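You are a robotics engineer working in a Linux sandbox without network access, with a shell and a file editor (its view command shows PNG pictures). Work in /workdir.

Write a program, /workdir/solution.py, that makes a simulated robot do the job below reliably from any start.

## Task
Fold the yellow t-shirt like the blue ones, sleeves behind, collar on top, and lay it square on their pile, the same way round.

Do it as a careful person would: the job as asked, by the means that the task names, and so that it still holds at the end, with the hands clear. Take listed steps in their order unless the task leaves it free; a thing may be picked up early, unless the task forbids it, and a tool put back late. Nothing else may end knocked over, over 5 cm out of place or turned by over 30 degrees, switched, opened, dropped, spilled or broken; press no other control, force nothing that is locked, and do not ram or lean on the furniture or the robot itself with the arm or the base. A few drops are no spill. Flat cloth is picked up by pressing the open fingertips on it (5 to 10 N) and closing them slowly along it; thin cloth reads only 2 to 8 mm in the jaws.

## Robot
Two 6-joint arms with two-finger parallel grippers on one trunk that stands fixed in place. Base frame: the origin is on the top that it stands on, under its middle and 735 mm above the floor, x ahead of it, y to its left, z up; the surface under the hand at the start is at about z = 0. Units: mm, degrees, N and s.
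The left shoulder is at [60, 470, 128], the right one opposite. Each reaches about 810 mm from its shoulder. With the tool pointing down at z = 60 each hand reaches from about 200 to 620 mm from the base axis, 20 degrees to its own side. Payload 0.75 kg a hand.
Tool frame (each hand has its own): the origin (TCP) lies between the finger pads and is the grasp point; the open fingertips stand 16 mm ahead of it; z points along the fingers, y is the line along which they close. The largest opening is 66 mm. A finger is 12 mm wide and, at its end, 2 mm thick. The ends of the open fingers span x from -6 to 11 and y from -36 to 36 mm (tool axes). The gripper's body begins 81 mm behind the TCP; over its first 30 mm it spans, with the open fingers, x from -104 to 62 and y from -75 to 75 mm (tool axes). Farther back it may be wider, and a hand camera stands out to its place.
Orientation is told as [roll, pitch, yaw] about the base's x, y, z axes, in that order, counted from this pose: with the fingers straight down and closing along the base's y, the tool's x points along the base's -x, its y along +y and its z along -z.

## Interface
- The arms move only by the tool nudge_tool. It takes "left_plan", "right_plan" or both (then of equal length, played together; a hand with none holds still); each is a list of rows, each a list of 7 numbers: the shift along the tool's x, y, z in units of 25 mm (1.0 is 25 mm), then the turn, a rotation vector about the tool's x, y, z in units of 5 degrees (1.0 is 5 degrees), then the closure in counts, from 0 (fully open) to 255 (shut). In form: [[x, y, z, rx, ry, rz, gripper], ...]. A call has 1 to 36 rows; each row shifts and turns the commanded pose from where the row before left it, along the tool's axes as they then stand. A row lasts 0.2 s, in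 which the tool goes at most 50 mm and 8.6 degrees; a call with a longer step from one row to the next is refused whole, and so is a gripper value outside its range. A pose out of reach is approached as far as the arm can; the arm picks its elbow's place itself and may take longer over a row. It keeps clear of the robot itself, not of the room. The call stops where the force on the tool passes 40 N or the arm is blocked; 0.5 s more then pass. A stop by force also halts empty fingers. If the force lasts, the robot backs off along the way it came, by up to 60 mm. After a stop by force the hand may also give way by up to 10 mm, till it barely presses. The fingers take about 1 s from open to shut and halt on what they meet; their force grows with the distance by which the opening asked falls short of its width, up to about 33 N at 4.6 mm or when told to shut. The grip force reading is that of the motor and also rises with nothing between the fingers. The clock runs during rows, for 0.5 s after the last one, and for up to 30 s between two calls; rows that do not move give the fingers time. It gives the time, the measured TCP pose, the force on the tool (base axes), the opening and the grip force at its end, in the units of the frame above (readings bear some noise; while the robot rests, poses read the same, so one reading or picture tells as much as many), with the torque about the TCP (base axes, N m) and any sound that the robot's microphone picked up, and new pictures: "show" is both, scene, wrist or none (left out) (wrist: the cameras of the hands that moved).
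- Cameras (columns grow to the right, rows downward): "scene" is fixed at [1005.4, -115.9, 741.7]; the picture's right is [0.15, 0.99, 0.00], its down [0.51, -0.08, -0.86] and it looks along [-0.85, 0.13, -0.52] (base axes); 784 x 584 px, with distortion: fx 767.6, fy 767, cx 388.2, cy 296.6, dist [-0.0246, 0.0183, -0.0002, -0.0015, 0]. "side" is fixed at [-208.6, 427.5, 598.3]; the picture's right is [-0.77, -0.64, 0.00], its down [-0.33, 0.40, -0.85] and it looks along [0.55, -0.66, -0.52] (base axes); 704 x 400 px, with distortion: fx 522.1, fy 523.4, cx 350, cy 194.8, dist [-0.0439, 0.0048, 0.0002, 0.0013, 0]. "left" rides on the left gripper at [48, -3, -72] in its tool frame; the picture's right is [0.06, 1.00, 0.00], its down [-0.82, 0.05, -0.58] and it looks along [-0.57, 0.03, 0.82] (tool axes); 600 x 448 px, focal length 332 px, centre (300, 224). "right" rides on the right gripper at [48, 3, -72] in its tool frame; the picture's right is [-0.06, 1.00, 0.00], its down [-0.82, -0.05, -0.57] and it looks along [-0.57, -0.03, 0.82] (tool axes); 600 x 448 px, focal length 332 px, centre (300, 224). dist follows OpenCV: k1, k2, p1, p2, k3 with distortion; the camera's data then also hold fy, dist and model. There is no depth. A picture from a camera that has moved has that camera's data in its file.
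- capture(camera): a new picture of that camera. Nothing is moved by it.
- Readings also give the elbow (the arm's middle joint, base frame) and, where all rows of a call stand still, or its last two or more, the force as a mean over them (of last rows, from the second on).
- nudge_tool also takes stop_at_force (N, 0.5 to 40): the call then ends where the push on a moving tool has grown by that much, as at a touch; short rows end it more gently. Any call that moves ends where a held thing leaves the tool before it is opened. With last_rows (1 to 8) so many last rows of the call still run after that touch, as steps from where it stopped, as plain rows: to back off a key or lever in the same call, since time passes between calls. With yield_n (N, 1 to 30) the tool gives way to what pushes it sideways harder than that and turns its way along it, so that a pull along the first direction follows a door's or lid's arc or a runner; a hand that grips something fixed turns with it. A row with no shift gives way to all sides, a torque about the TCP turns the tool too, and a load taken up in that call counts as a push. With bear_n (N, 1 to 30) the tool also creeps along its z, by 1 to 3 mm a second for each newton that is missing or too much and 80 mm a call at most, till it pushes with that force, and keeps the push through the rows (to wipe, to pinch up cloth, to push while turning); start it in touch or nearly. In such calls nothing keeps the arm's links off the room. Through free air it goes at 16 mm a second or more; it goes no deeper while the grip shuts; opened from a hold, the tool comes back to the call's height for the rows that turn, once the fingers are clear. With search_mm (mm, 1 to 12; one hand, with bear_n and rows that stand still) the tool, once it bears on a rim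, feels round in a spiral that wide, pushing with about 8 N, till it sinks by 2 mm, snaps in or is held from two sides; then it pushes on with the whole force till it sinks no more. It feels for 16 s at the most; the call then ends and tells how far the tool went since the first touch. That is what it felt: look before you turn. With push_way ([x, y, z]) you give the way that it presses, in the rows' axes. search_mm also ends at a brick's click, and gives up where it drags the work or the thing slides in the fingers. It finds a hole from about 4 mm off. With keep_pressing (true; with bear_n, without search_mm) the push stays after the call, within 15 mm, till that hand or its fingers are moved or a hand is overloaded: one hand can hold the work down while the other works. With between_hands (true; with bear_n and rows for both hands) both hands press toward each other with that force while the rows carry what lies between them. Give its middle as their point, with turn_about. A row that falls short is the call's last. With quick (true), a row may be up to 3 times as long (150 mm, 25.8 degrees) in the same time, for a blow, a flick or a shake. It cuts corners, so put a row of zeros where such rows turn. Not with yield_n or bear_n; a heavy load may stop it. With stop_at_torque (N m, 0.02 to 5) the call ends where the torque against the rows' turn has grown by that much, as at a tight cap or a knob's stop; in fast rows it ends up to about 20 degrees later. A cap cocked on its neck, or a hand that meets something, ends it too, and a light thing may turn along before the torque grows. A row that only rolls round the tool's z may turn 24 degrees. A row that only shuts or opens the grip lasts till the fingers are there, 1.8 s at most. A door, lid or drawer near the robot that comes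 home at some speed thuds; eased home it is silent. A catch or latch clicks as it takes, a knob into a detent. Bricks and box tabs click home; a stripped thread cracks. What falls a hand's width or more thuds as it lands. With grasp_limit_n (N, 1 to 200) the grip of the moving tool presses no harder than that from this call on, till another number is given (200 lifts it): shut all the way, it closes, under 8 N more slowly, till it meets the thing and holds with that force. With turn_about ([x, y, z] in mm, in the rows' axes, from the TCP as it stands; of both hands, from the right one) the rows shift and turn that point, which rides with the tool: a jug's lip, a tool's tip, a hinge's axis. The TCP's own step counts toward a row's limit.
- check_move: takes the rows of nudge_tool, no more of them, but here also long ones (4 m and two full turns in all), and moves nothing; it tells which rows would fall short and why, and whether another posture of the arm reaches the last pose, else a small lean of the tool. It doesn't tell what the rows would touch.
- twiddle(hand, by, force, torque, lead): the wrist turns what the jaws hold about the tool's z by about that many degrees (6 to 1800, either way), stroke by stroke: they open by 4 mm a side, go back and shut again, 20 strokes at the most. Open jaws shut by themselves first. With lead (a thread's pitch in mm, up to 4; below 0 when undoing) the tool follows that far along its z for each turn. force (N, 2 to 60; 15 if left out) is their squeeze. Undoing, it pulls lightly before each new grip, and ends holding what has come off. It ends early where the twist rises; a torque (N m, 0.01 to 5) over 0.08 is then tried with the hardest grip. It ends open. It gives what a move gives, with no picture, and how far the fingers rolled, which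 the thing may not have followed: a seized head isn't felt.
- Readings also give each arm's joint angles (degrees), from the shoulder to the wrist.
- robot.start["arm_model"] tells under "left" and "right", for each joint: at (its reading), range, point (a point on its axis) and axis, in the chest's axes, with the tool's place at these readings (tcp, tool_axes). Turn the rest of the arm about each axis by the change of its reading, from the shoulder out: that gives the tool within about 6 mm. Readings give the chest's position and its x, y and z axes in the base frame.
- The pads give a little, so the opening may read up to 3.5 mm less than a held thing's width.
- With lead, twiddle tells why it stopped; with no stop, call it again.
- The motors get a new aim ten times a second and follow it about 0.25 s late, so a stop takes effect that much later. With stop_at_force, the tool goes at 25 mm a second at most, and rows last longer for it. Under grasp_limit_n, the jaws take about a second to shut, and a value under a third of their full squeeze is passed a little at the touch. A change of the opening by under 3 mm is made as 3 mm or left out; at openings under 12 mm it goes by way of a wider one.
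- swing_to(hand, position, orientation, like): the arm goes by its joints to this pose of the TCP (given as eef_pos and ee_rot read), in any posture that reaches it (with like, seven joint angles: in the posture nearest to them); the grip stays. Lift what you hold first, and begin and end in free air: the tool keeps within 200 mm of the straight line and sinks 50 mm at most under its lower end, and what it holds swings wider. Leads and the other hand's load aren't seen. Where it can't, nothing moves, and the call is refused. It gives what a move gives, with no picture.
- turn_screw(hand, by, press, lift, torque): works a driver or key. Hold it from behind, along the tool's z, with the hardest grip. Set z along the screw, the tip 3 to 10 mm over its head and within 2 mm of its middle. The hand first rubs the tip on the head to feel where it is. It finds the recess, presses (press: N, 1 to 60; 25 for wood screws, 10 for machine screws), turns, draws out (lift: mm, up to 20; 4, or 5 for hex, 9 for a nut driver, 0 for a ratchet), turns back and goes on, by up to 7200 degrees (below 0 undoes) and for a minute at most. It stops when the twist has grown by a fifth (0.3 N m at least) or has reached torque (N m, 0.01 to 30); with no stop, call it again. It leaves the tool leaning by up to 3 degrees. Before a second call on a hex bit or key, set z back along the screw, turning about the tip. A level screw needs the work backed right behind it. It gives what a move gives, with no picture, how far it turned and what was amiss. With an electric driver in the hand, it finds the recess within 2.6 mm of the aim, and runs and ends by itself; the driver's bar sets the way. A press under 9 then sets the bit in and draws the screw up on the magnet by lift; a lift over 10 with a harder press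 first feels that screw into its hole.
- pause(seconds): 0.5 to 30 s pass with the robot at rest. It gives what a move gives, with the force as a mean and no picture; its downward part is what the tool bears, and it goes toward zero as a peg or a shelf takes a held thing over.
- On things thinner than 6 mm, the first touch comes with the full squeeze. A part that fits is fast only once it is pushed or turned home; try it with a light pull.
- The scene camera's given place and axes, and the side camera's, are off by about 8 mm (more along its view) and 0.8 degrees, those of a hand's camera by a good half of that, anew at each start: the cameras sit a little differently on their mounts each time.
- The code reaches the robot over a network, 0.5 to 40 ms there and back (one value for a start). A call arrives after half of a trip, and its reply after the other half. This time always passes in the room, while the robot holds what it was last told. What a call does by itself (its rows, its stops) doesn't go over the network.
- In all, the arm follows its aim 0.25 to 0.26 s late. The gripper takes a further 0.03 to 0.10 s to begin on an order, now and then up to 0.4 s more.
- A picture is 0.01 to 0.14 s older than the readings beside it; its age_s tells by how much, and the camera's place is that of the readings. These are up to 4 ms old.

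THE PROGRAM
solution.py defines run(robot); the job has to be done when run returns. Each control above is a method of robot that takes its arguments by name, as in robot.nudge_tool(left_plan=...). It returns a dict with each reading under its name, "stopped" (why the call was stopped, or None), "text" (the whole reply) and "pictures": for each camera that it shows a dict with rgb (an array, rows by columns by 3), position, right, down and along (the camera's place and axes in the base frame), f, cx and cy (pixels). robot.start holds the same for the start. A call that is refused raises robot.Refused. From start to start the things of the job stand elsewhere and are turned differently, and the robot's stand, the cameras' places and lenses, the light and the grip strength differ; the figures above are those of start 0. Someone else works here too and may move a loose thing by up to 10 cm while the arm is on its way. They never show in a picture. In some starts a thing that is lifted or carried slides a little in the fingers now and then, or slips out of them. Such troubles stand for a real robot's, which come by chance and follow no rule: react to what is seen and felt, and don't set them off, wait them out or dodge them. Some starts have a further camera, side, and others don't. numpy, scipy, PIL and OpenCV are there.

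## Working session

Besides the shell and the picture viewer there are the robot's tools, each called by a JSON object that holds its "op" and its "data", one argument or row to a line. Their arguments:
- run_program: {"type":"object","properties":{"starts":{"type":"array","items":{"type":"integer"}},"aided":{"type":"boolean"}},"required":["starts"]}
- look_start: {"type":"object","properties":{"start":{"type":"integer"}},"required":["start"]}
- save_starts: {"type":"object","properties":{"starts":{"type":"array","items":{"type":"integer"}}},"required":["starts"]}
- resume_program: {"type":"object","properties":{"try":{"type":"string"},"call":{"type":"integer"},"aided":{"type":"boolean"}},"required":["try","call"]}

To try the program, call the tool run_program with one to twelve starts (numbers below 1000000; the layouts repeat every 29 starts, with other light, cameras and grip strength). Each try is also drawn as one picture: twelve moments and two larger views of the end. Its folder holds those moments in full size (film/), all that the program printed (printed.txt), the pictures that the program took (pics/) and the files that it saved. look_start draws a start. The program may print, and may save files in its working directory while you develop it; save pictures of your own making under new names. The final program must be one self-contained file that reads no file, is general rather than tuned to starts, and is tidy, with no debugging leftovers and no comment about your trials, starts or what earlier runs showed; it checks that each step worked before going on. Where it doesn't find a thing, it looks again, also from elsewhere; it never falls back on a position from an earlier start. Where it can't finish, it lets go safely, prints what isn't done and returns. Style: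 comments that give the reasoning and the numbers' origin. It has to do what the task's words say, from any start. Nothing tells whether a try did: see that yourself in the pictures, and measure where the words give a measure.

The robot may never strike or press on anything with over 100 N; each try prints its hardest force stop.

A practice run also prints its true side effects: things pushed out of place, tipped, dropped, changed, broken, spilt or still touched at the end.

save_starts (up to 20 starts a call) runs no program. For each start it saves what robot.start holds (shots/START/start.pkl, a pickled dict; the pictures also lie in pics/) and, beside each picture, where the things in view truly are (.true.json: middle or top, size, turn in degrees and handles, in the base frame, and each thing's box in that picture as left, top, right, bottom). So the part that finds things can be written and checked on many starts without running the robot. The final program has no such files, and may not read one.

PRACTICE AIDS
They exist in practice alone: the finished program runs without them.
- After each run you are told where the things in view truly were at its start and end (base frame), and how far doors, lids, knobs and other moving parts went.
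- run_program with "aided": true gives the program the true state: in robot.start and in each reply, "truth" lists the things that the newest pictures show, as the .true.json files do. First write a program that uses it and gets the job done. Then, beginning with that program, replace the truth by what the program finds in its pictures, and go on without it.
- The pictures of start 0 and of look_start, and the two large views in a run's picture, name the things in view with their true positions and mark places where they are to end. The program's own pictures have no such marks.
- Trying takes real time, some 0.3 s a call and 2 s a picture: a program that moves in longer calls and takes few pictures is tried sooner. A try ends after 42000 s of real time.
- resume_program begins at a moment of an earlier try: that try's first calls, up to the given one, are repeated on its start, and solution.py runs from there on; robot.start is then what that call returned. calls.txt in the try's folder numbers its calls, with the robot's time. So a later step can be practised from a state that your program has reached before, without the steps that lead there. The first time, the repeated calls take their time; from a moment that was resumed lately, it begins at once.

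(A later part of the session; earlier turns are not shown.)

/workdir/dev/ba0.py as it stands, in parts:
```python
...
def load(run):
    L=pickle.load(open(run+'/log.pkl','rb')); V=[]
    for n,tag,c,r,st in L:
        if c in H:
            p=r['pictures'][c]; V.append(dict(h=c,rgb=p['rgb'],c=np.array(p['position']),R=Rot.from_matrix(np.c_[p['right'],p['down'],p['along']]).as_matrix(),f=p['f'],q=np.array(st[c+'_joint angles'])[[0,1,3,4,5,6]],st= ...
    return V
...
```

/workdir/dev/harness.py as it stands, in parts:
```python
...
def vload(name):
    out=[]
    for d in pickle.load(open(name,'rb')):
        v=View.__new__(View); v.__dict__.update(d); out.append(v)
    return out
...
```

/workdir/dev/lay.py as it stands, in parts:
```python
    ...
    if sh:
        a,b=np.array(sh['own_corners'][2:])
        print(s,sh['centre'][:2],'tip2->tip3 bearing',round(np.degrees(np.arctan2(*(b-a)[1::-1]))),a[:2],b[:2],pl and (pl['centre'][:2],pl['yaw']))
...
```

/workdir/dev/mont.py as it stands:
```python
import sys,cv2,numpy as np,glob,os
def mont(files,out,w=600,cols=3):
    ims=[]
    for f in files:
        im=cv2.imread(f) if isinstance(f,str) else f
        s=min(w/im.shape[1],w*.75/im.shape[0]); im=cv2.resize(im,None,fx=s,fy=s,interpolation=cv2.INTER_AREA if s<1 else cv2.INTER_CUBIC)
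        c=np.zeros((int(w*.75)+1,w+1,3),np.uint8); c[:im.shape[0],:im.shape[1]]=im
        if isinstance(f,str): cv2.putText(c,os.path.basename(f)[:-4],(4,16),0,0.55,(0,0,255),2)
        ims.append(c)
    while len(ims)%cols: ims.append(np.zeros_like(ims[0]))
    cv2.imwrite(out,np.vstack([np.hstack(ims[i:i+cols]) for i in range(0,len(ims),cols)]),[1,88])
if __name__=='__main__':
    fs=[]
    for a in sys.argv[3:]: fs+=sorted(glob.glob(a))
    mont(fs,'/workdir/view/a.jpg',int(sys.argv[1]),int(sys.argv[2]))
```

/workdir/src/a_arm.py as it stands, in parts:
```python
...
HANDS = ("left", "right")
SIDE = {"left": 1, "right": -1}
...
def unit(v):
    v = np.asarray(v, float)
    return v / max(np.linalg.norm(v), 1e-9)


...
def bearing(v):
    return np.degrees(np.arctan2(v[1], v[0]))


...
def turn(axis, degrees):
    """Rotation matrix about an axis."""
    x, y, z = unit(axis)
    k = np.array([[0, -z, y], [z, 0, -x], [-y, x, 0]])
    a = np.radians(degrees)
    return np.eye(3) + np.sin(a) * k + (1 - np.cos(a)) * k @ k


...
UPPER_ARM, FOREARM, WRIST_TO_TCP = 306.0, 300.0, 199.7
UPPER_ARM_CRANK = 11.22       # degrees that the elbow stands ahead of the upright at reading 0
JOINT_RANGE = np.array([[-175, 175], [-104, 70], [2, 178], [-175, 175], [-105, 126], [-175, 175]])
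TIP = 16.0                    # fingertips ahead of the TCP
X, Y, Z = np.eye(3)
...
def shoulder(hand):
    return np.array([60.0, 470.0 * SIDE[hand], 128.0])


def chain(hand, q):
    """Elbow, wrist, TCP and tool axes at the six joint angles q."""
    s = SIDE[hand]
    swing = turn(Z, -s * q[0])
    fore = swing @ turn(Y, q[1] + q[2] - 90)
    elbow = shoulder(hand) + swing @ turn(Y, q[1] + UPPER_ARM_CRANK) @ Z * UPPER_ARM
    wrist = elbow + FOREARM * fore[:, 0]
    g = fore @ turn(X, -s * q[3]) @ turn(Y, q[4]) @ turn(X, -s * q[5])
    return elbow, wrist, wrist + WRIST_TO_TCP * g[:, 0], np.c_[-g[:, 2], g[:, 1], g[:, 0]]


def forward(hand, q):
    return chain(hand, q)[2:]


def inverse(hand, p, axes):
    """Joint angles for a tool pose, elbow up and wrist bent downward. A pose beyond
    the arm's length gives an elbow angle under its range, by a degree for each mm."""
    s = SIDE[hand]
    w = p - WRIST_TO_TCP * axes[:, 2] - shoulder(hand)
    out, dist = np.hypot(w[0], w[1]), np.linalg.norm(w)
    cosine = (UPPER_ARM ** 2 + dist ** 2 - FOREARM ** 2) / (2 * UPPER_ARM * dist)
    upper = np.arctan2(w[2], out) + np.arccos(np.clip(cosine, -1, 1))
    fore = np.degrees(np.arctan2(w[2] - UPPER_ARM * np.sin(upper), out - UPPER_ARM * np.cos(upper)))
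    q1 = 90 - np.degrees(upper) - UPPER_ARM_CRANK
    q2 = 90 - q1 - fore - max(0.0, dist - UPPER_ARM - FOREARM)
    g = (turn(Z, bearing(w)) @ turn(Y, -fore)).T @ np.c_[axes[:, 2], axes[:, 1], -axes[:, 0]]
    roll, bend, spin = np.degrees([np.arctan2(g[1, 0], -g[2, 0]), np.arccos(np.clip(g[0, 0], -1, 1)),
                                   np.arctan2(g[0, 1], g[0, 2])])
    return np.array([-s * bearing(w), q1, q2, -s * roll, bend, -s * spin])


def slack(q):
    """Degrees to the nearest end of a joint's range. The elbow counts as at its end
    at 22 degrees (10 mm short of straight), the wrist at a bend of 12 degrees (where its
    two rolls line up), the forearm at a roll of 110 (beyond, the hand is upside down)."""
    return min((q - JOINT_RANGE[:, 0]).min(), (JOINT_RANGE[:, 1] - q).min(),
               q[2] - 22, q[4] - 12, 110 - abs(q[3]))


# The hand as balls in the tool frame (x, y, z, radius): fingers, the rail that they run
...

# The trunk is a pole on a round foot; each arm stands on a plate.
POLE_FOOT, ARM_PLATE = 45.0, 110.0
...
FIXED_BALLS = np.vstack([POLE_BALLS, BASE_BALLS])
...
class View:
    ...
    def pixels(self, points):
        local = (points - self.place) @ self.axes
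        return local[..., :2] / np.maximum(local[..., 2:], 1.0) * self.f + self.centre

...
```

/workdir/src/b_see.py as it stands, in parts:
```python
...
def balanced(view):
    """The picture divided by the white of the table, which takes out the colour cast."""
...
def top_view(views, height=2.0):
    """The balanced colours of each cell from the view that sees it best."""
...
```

View /workdir/view/a.jpg

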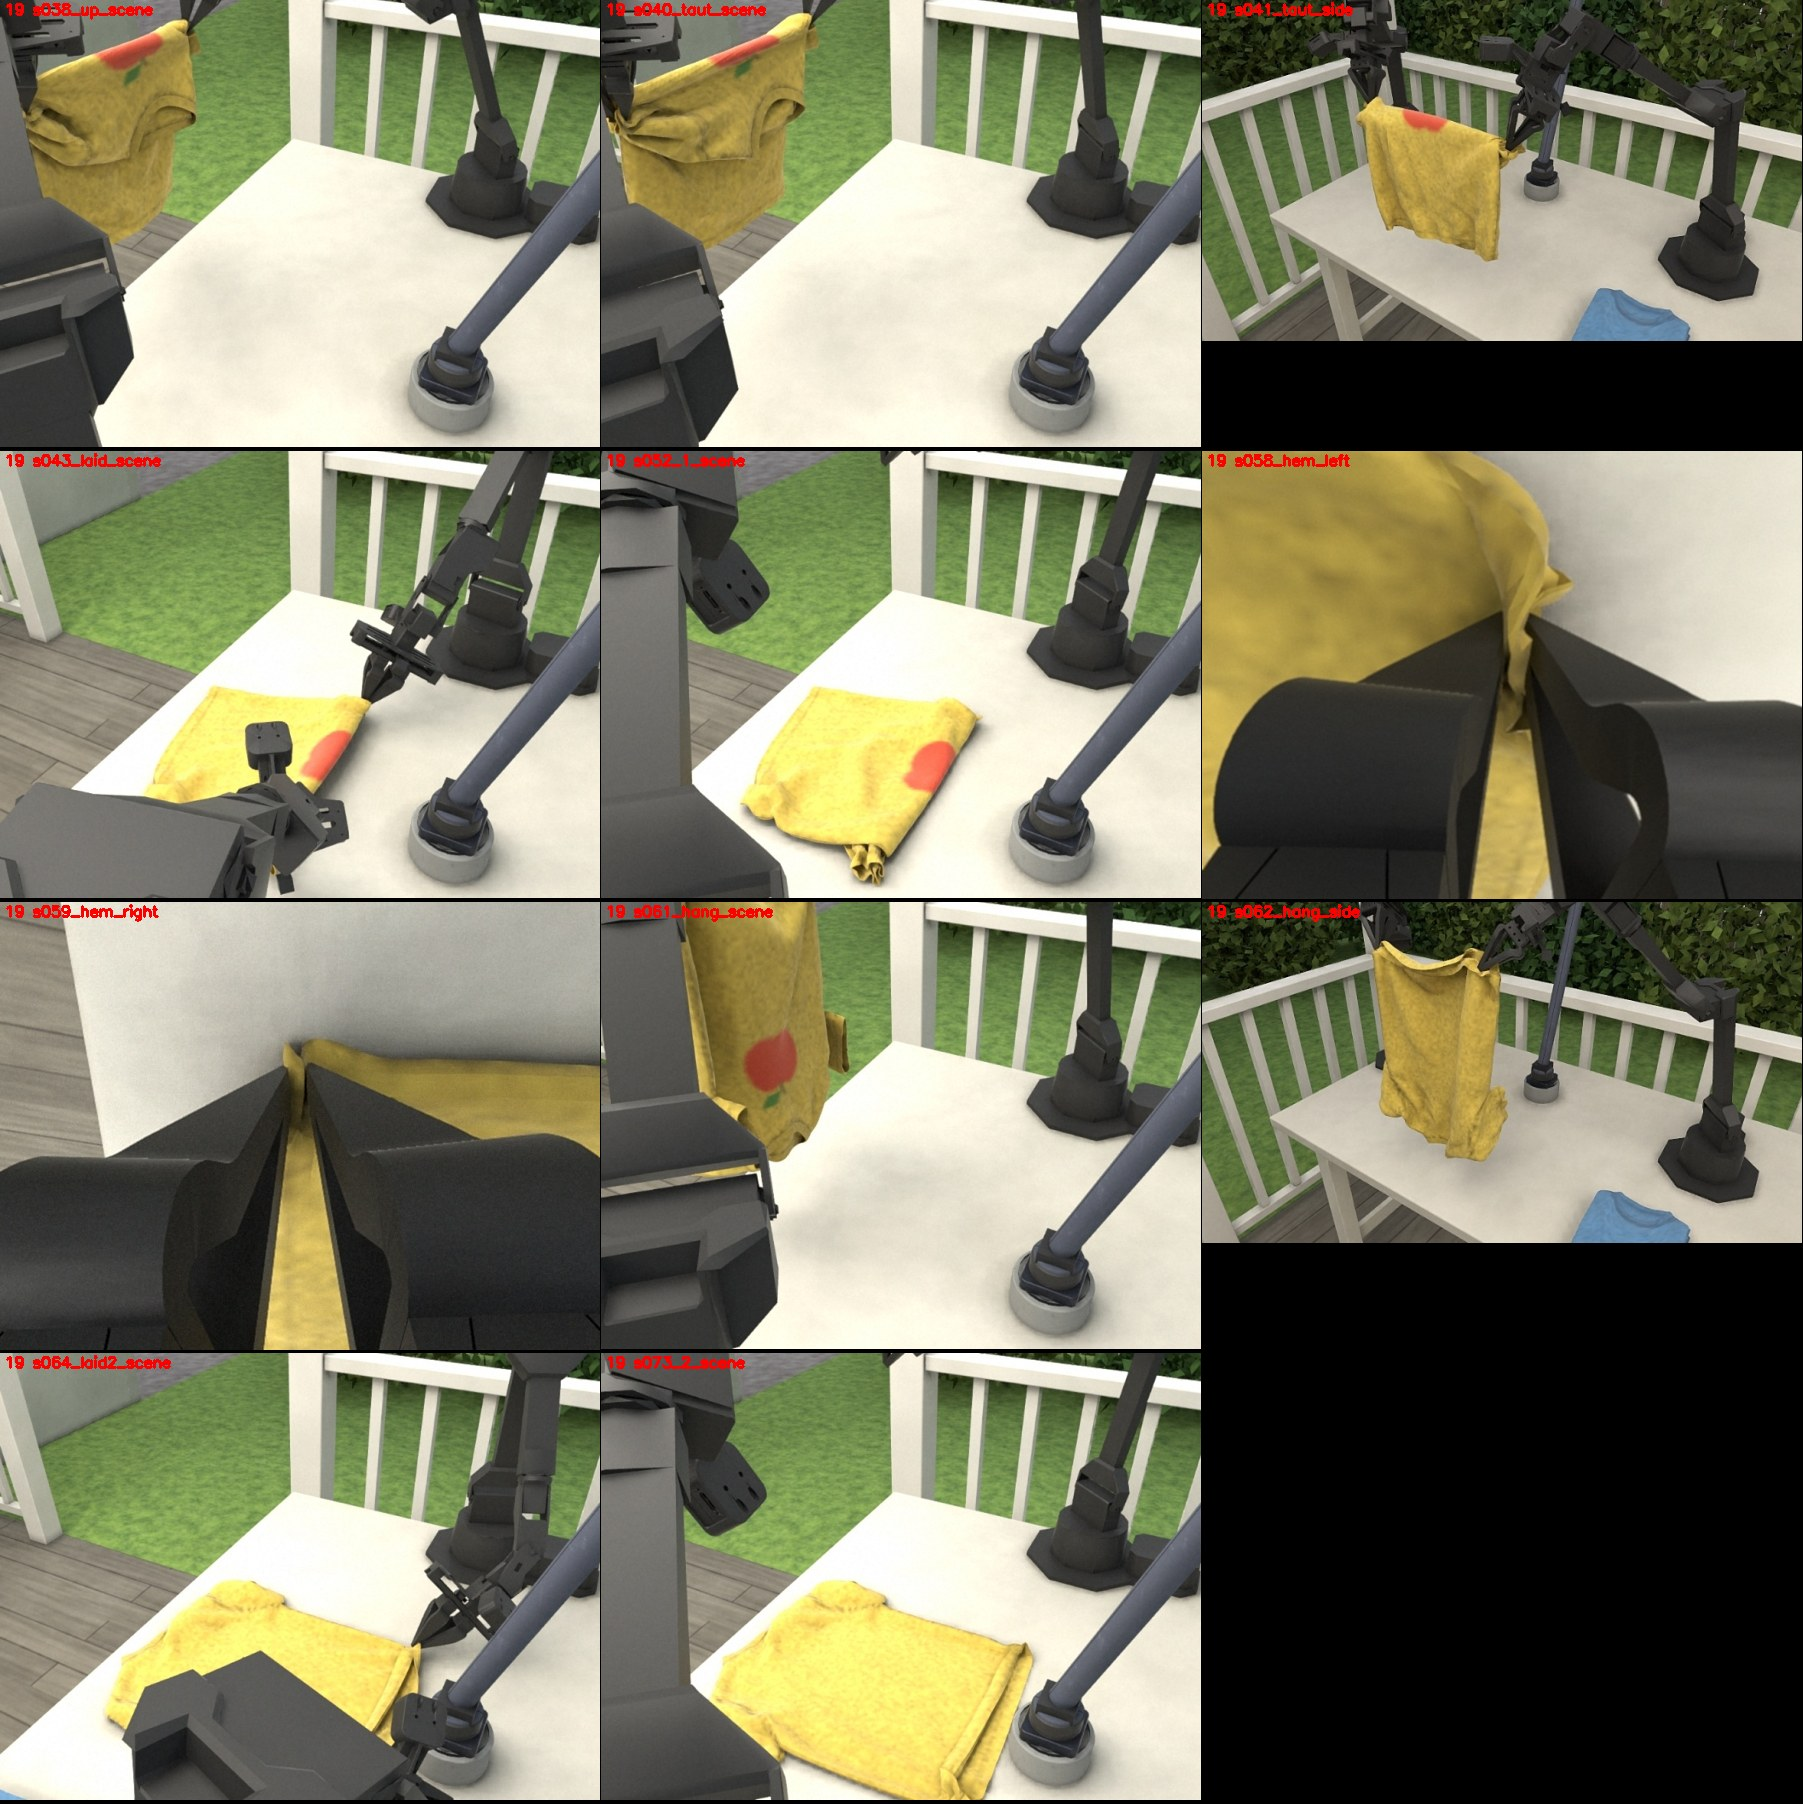

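```bash
cd /workdir && python3 - <<'E'
import re
s=open('src/a_arm.py').read()
s=s.replace('''    """Rotation matrix about an axis."""
    x, y, z = unit(axis)
    k = np.array([[0, -z, y], [z, 0, -x], [-y, x, 0]])
    a = np.radians(degrees)
    return np.eye(3) + np.sin(a) * k + (1 - np.cos(a)) * k @ k
''','''    """Rotation matrices about an axis."""
    x, y, z = unit(axis)
    k = np.array([[0, -z, y], [z, 0, -x], [-y, x, 0]])
    a = np.radians(degrees)[..., None, None]
    return np.eye(3) + np.sin(a) * k + (1 - np.cos(a)) * (k @ k)
''')
a=s.index('def chain(hand, q):'); b=s.index('# The trunk is a pole')
s=s[:a]+'''def chain(hand, q):
    """Elbow, wrist, TCP and tool axes at the six joint angles q (or at many of them)."""
    s, q = SIDE[hand], np.moveaxis(q, -1, 0)
    swing = turn(Z, -s * q[0])
    fore = swing @ turn(Y, q[1] + q[2] - 90)
    elbow = shoulder(hand) + UPPER_ARM * (swing @ turn(Y, q[1] + UPPER_ARM_CRANK))[..., 2]
    wrist = elbow + FOREARM * fore[..., 0]
    g = fore @ turn(X, -s * q[3]) @ turn(Y, q[4]) @ turn(X, -s * q[5])
    return elbow, wrist, wrist + WRIST_TO_TCP * g[..., 0], g[..., ::-1] * [-1, 1, 1]


def forward(hand, q):
    return chain(hand, q)[2:]


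def inverse(hand, p, axes):
    """Joint angles for tool poses, elbow up and wrist bent downward. A pose beyond the
    arm's length gives an elbow angle under its range, by a degree for each mm."""
    s = SIDE[hand]
    w = np.moveaxis(p - WRIST_TO_TCP * axes[..., 2] - shoulder(hand), -1, 0)
    out, dist = np.hypot(w[0], w[1]), np.linalg.norm(w, axis=0)
    cosine = (UPPER_ARM ** 2 + dist ** 2 - FOREARM ** 2) / (2 * UPPER_ARM * dist)
    upper = np.arctan2(w[2], out) + np.arccos(np.clip(cosine, -1, 1))
    fore = np.degrees(np.arctan2(w[2] - UPPER_ARM * np.sin(upper), out - UPPER_ARM * np.cos(upper)))
    q1 = 90 - np.degrees(upper) - UPPER_ARM_CRANK
    q2 = 90 - q1 - fore - np.maximum(0.0, dist - UPPER_ARM - FOREARM)
    g = turn(Y, fore) @ turn(Z, -bearing(w)) @ (axes[..., ::-1] * [1, 1, -1])
    roll, bend, spin = np.degrees([np.arctan2(g[..., 1, 0], -g[..., 2, 0]), np.arccos(np.clip(g[..., 0, 0], -1, 1)),
                                   np.arctan2(g[..., 0, 1], g[..., 0, 2])])
    return np.stack([-s * bearing(w), q1, q2, -s * roll, bend, -s * spin], -1)


# The joint ranges that are used: the elbow to 22 degrees (10 mm short of straight), the
# forearm's roll to 110 (beyond, the hand is upside down), the wrist's bend down to 12
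# (where its two rolls line up).
USABLE_RANGE = np.array([[-175, 175], [-104, 70], [22, 178], [-110, 110], [12, 126], [-175, 175]])


def slack(q):
    """Degrees to the nearest end of a joint's usable range."""
    return np.minimum(q - USABLE_RANGE[:, 0], USABLE_RANGE[:, 1] - q).min(-1)


# The hand as balls in the tool frame (x, y, z, radius): fingers, the rail that they run
# on (75 mm to each side), the motor (to x = -104), the camera and the wrist.
HAND_BALLS = np.array([[0, 0, -5, 22], [0, 22, -45, 24], [0, -22, -45, 24], [0, 50, -98, 28],
                       [0, -50, -98, 28], [0, 0, -105, 40], [-68, 0, -105, 38], [52, 0, -85, 32],
                       [0, 0, -155, 42], [0, 0, -200, 45]], float)


def arm_balls(hand, q):
    """Balls (x, y, z, radius) that cover the moving arm: the hand's first, the upper arm's five last."""
    elbow, wrist, p, axes = chain(hand, q)
    centres = [p + axes @ ball[:3] for ball in HAND_BALLS]
    centres += [wrist + (elbow - wrist) * t for t in np.linspace(0.17, 1, 6)]
    centres += [elbow + (shoulder(hand) - elbow) * t for t in np.linspace(0.2, 1, 5)]
    centres = np.stack(centres, -2)
    radii = np.r_[HAND_BALLS[:, 3], [42] * 6, [45] * 5]
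    return np.concatenate([centres, np.broadcast_to(radii[:, None], centres.shape[:-1] + (1,))], -1)


def gap(a, b):
    """Least distance of each set of balls in a from the one set b."""
    squares = (a[..., :3] ** 2).sum(-1)[..., None] + (b[:, :3] ** 2).sum(-1) - 2 * a[..., :3] @ b[:, :3].T
    return (np.sqrt(np.abs(squares)) - a[..., 3:] - b[:, 3]).min((-1, -2))


'''+s[b:]
s=s.replace("JOINT_RANGE = np.array([[-175, 175], [-104, 70], [2, 178], [-175, 175], [-105, 126], [-175, 175]])\n","")
open('src/a_arm.py','w').write(s)
E
cat > dev/load.py <<'E'
import glob,os,sys
_src=''.join(open(f).read() for f in sorted(glob.glob('/workdir/src/[a-y]_*.py')))+open('/workdir/dev/harness.py').read()
open('/workdir/dev/_all.py','w').write(_src)
sys.path.insert(0,'/workdir/dev')
from _all import *
from mont import mont
def log(*a): print(*a)
import _all; _all.log=log
E
cat > /tmp/t.py <<'E'
import sys; sys.path.insert(0,'/workdir/dev')
from load import *
q=np.random.uniform([-60,-40,40,-80,20,-170],[90,40,140,80,120,170],(5,7,6))
for h in HANDS:
    p,a=forward(h,q); print(np.abs(inverse(h,p,a)-q).max(), np.abs(inverse(h,p[0,0],a[0,0])-q[0,0]).max(), arm_balls(h,q).shape, gap(arm_balls(h,q)[...,:-5,:],FIXED_BALLS).shape, slack(q).shape)
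print(forward('left',np.array([52.5,19.2,62.7,0,99.1,52.1])))
ims=[]
for d in sorted(glob.glob('/workdir/runs/007_start*')):
    vs=vload(d+'/v0.pkl'); print(d,len(vs),[np.round(v.place) for v in vs]); c,_=top_view(vs)
    ims.append(np.clip(c[::-1,::-1,::-1]*215,0,255).astype(np.uint8))
mont(ims,'/workdir/view/a.jpg',640,3)
E
python3 /tmp/t.py
```

```text
180.74311659183593 2.842170943040401e-14 (5, 7, 21, 4) (5, 7) (5, 7)
180.74311659183593 2.842170943040401e-14 (5, 7, 21, 4) (5, 7) (5, 7)
(array([333. , 114.2, 234.5]), array([[-1.,  0., -0.],
       [ 0.,  1.,  0.],
       [ 0.,  0., -1.]]))
/workdir/runs/007_start0 4 [array([250., 184., 502.]), array([ 251., -181.,  510.]), array([345., 280., 472.]), array([ 349., -279.,  481.])]
/workdir/runs/007_start1 4 [array([248., 181., 503.]), array([ 250., -183.,  501.]), array([344., 282., 474.]), array([ 347., -281.,  470.])]
/workdir/runs/007_start10 4 [array([247., 183., 503.]), array([ 250., -180.,  501.]), array([344., 280., 472.]), array([ 346., -277.,  471.])]
/workdir/runs/007_start13 4 [array([251., 181., 495.]), array([ 251., -189.,  501.]), array([348., 279., 466.]), array([ 345., -286.,  471.])]
/workdir/runs/007_start20 4 [array([239., 177., 500.]), array([ 248., -178.,  498.]), array([345., 275., 469.]), array([ 347., -282.,  467.])]
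/workdir/runs/007_start21 4 [array([249., 178., 500.]), array([ 248., -179.,  508.]), array([347., 278., 471.]), array([ 346., -277.,  477.])]
/workdir/runs/007_start24 4 [array([249., 183., 500.]), array([ 245., -176.,  500.]), array([344., 282., 471.]), array([ 346., -277.,  471.])]
/workdir/runs/007_start26 4 [array([251., 181., 505.]), array([ 246., -184.,  499.]), array([350., 283., 474.]), array([ 344., -281.,  470.])]
/workdir/runs/007_start3 4 [array([246., 179., 502.]), array([ 250., -177.,  495.]), array([348., 277., 468.]), array([ 348., -280.,  468.])]
/workdir/runs/007_start4 4 [array([247., 180., 506.]), array([ 250., -186.,  506.]), array([346., 279., 475.]), array([ 344., -284.,  474.])]
/workdir/runs/007_start8 4 [array([252., 181., 494.]), array([ 250., -183.,  499.]), array([344., 281., 464.]), array([ 347., -283.,  469.])]
/workdir/runs/007_start9 4 [array([252., 181., 495.]), array([ 245., -183.,  506.]), array([348., 285., 464.]), array([ 344., -280.,  475.])]
```

View /workdir/view/a.jpg

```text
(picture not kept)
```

```bash
cd /workdir && cat > /tmp/t.py <<'E'
import sys; sys.path.insert(0,'/workdir/dev')
from load import *
import json
import matplotlib
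E
python3 /tmp/t.py; cat > /tmp/t.py <<'E'
import sys; sys.path.insert(0,'/workdir/dev')
from load import *
import json
# colour statistics
for d in sorted(glob.glob('/workdir/runs/007_start*')):
    vs=vload(d+'/v0.pkl'); out=[]
    b=np.concatenate([balanced(v)[v.clear] for v in vs]); r,g,bl=b.T; s=b.sum(1)+1e-6
    y=(g-bl>0.25*g)&(r>g*0.98)&(r<1.5*g)&(g>0.25); red=(r>1.7*g)&(r>0.3); blue=(bl>1.4*r)&(bl>0.3); green=(g>1.1*r)&(g>1.3*bl)
    print(d[-7:],*[f"{n}: {np.round(np.percentile(b[m]/b[m].max(1,keepdims=True),[3,50,97],axis=0).T,2).tolist()} {np.median(b[m].max(1)):.2f}" for n,m in(('y',y),('r',red),('b',blue)) if m.any()],sep='\n   ') if d[-1] in '06' else 0
vs=vload('/workdir/runs/007_start24/calviews.pkl'); mont([v.rgb[...,::-1] for v in vs[:12]],'/workdir/view/a.jpg',480,4)
E
python3 /tmp/t.py
```

```text
_start0
   y: [[1.0, 1.0, 1.0], [0.82, 0.88, 0.91], [0.36, 0.44, 0.59]] 0.86
   r: [[1.0, 1.0, 1.0], [0.35, 0.41, 0.57], [0.26, 0.32, 0.42]] 0.87
   b: [[0.47, 0.5, 0.58], [0.7, 0.73, 0.76], [1.0, 1.0, 1.0]] 0.87
start10
   y: [[1.0, 1.0, 1.0], [0.82, 0.88, 0.91], [0.36, 0.44, 0.59]] 0.87
   r: [[1.0, 1.0, 1.0], [0.35, 0.41, 0.57], [0.24, 0.32, 0.42]] 0.86
   b: [[0.49, 0.51, 0.58], [0.72, 0.74, 0.77], [1.0, 1.0, 1.0]] 0.88
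start20
   y: [[1.0, 1.0, 1.0], [0.82, 0.88, 0.91], [0.37, 0.44, 0.59]] 0.84
   r: [[1.0, 1.0, 1.0], [0.37, 0.43, 0.56], [0.26, 0.34, 0.43]] 0.83
   b: [[0.5, 0.52, 0.59], [0.72, 0.74, 0.78], [1.0, 1.0, 1.0]] 0.85
start26
   y: [[1.0, 1.0, 1.0], [0.81, 0.88, 0.97], [0.37, 0.45, 0.61]] 0.94
   r: [[1.0, 1.0, 1.0], [0.35, 0.42, 0.57], [0.25, 0.33, 0.43]] 0.94
   b: [[0.5, 0.52, 0.59], [0.73, 0.74, 0.77], [1.0, 1.0, 1.0]] 0.92Traceback (most recent call last):
  File "/tmp/t.py", line 4, in <module>
    import matplotlib
ModuleNotFoundError: No module named 'matplotlib'
```

View /workdir/view/a.jpg

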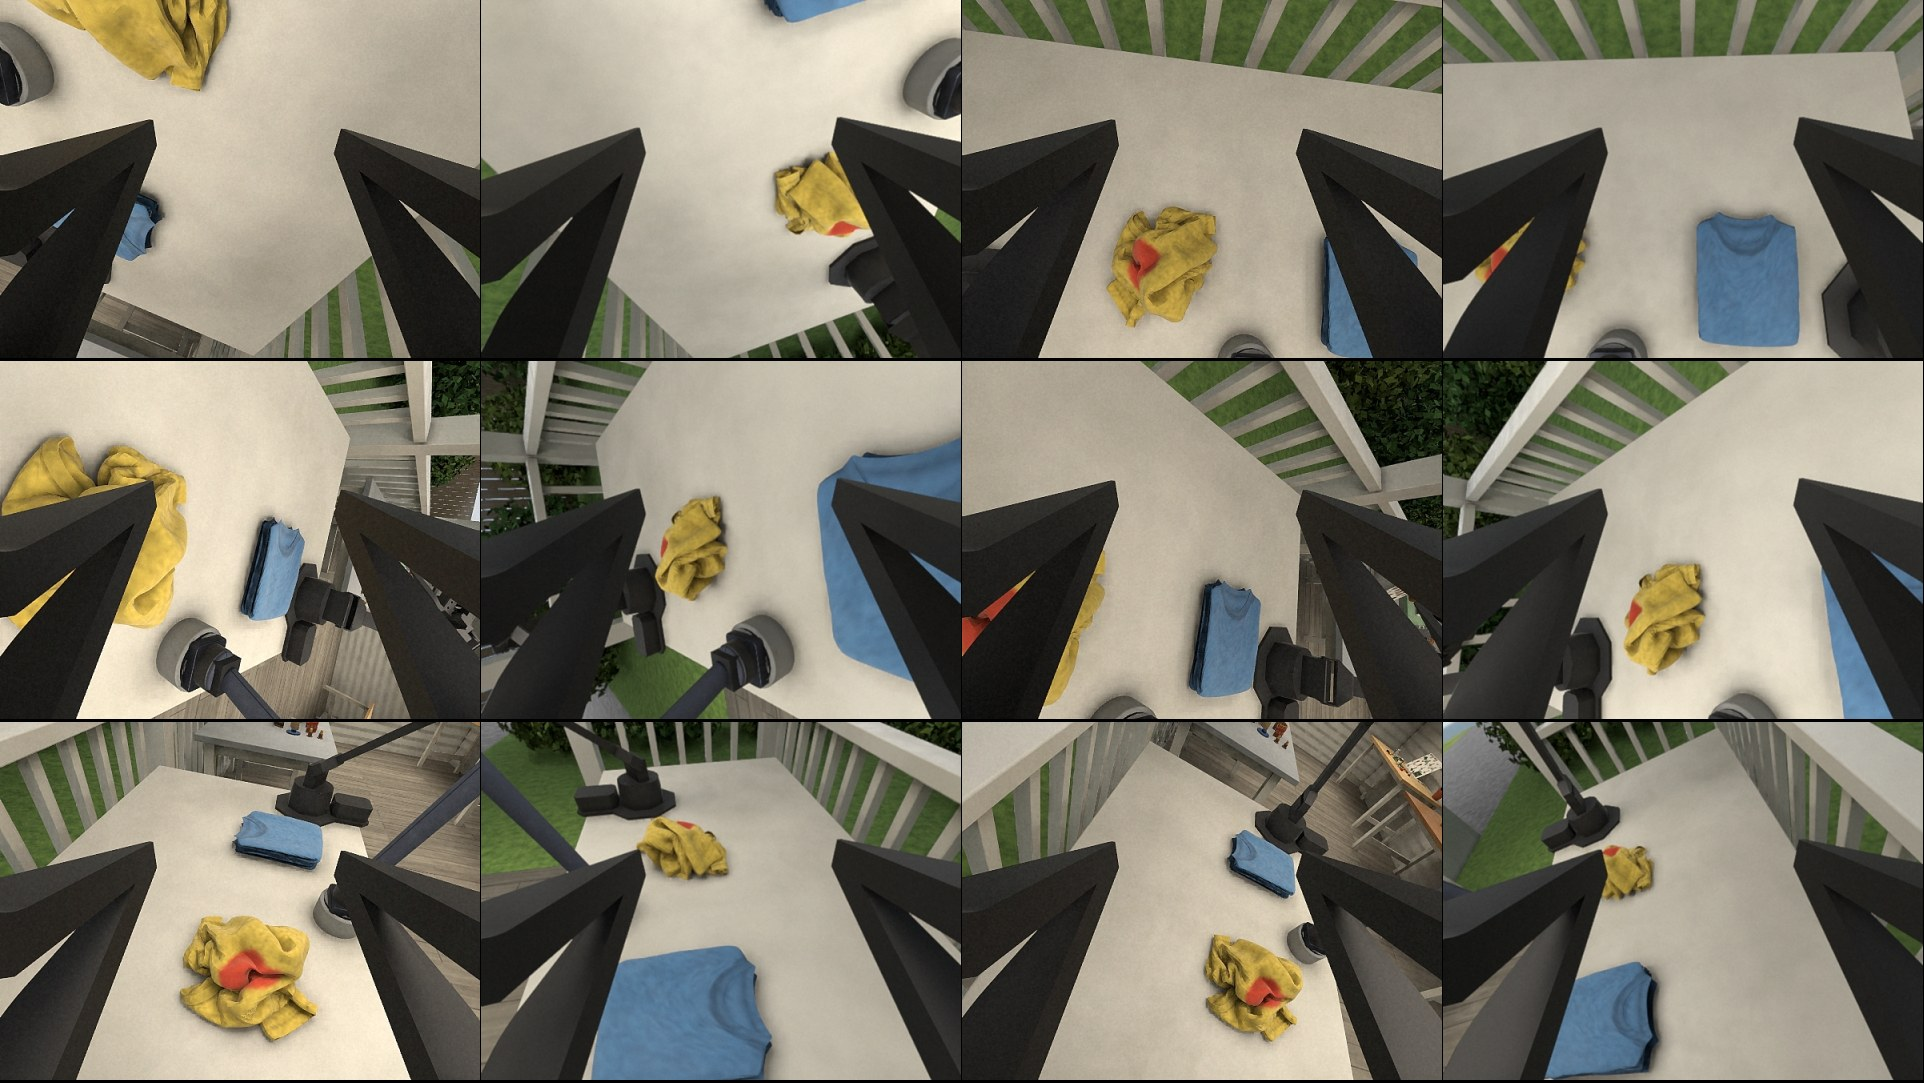

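```bash
cd /workdir && cat > /tmp/t.py <<'E'
import sys; sys.path.insert(0,'/workdir/dev')
from load import *
import json
from scipy import ndimage
def kinds(view):
    r,g,b=np.moveaxis(balanced(view),-1,0)+0.02
    cloth=(r>0.97*g)&(b<0.72*r)&((g>1.3*b)|(r>1.5*g))&(r>0.12)
    blue=(b>1.25*r)&(b>1.1*g)
    return ndimage.binary_fill_holes(cloth),blue
def truth(s):
    for f in sorted(glob.glob(f'/workdir/shots/{s}/pics/*.true.json')):
        for t in json.load(open(f))['things']:
            if 'yellow' in t['name']: return t
ims=[]
for d in sorted(glob.glob('/workdir/runs/007_start*')):
    s=int(d.split('start')[1]); t=truth(s); vs=vload(d+'/v0.pkl')+vload(d+'/calviews.pkl')
    c=np.array(t['centre'][:2]); g=np.arange(-170,170,2.); zs=np.arange(3,130,6.)
    P=np.stack(np.broadcast_arrays(c[0]-g[None,:,None],c[1]-g[None,None,:],zs[:,None,None]),-1)
    out=np.zeros(P.shape[:3]); t0=time.time()
    for v in vs:
        cl,bl=kinds(v); free=(v.clear&~cl&~bl).astype(np.uint8)
        px=v.pixels(P).astype(np.float32).reshape(-1,len(g),2)
        out+=cv2.remap(free,px,None,cv2.INTER_NEAREST).reshape(out.shape)
    inside=out<=1
    H=np.where(inside.any(0),(inside*zs[:,None,None]).max(0),0)
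    im=cv2.applyColorMap(np.uint8(np.clip(H*2,0,255)),cv2.COLORMAP_JET); im[H==0]=255
    im=cv2.resize(im,None,fx=2,fy=2,interpolation=cv2.INTER_NEAREST)
    for k in cv2.findContours(cv2.resize(np.uint8(inside[0]),None,fx=2,fy=2),cv2.RETR_EXTERNAL,cv2.CHAIN_APPROX_NONE)[0]: cv2.polylines(im,[k],True,(0,0,0),1)
    for p in t['own_corners'][2:]: cv2.circle(im,(int(170+c[1]-p[1]),int(170+c[0]-p[0])),4,(255,0,255),2)
    cv2.putText(im,str(s),(4,16),0,.6,(0,0,255),2); ims.append(im); print(time.time()-t0)
mont(ims,'/workdir/view/a.jpg',460,4)
E
python3 /tmp/t.py | tail -1
```

```text
1.1524076461791992
```

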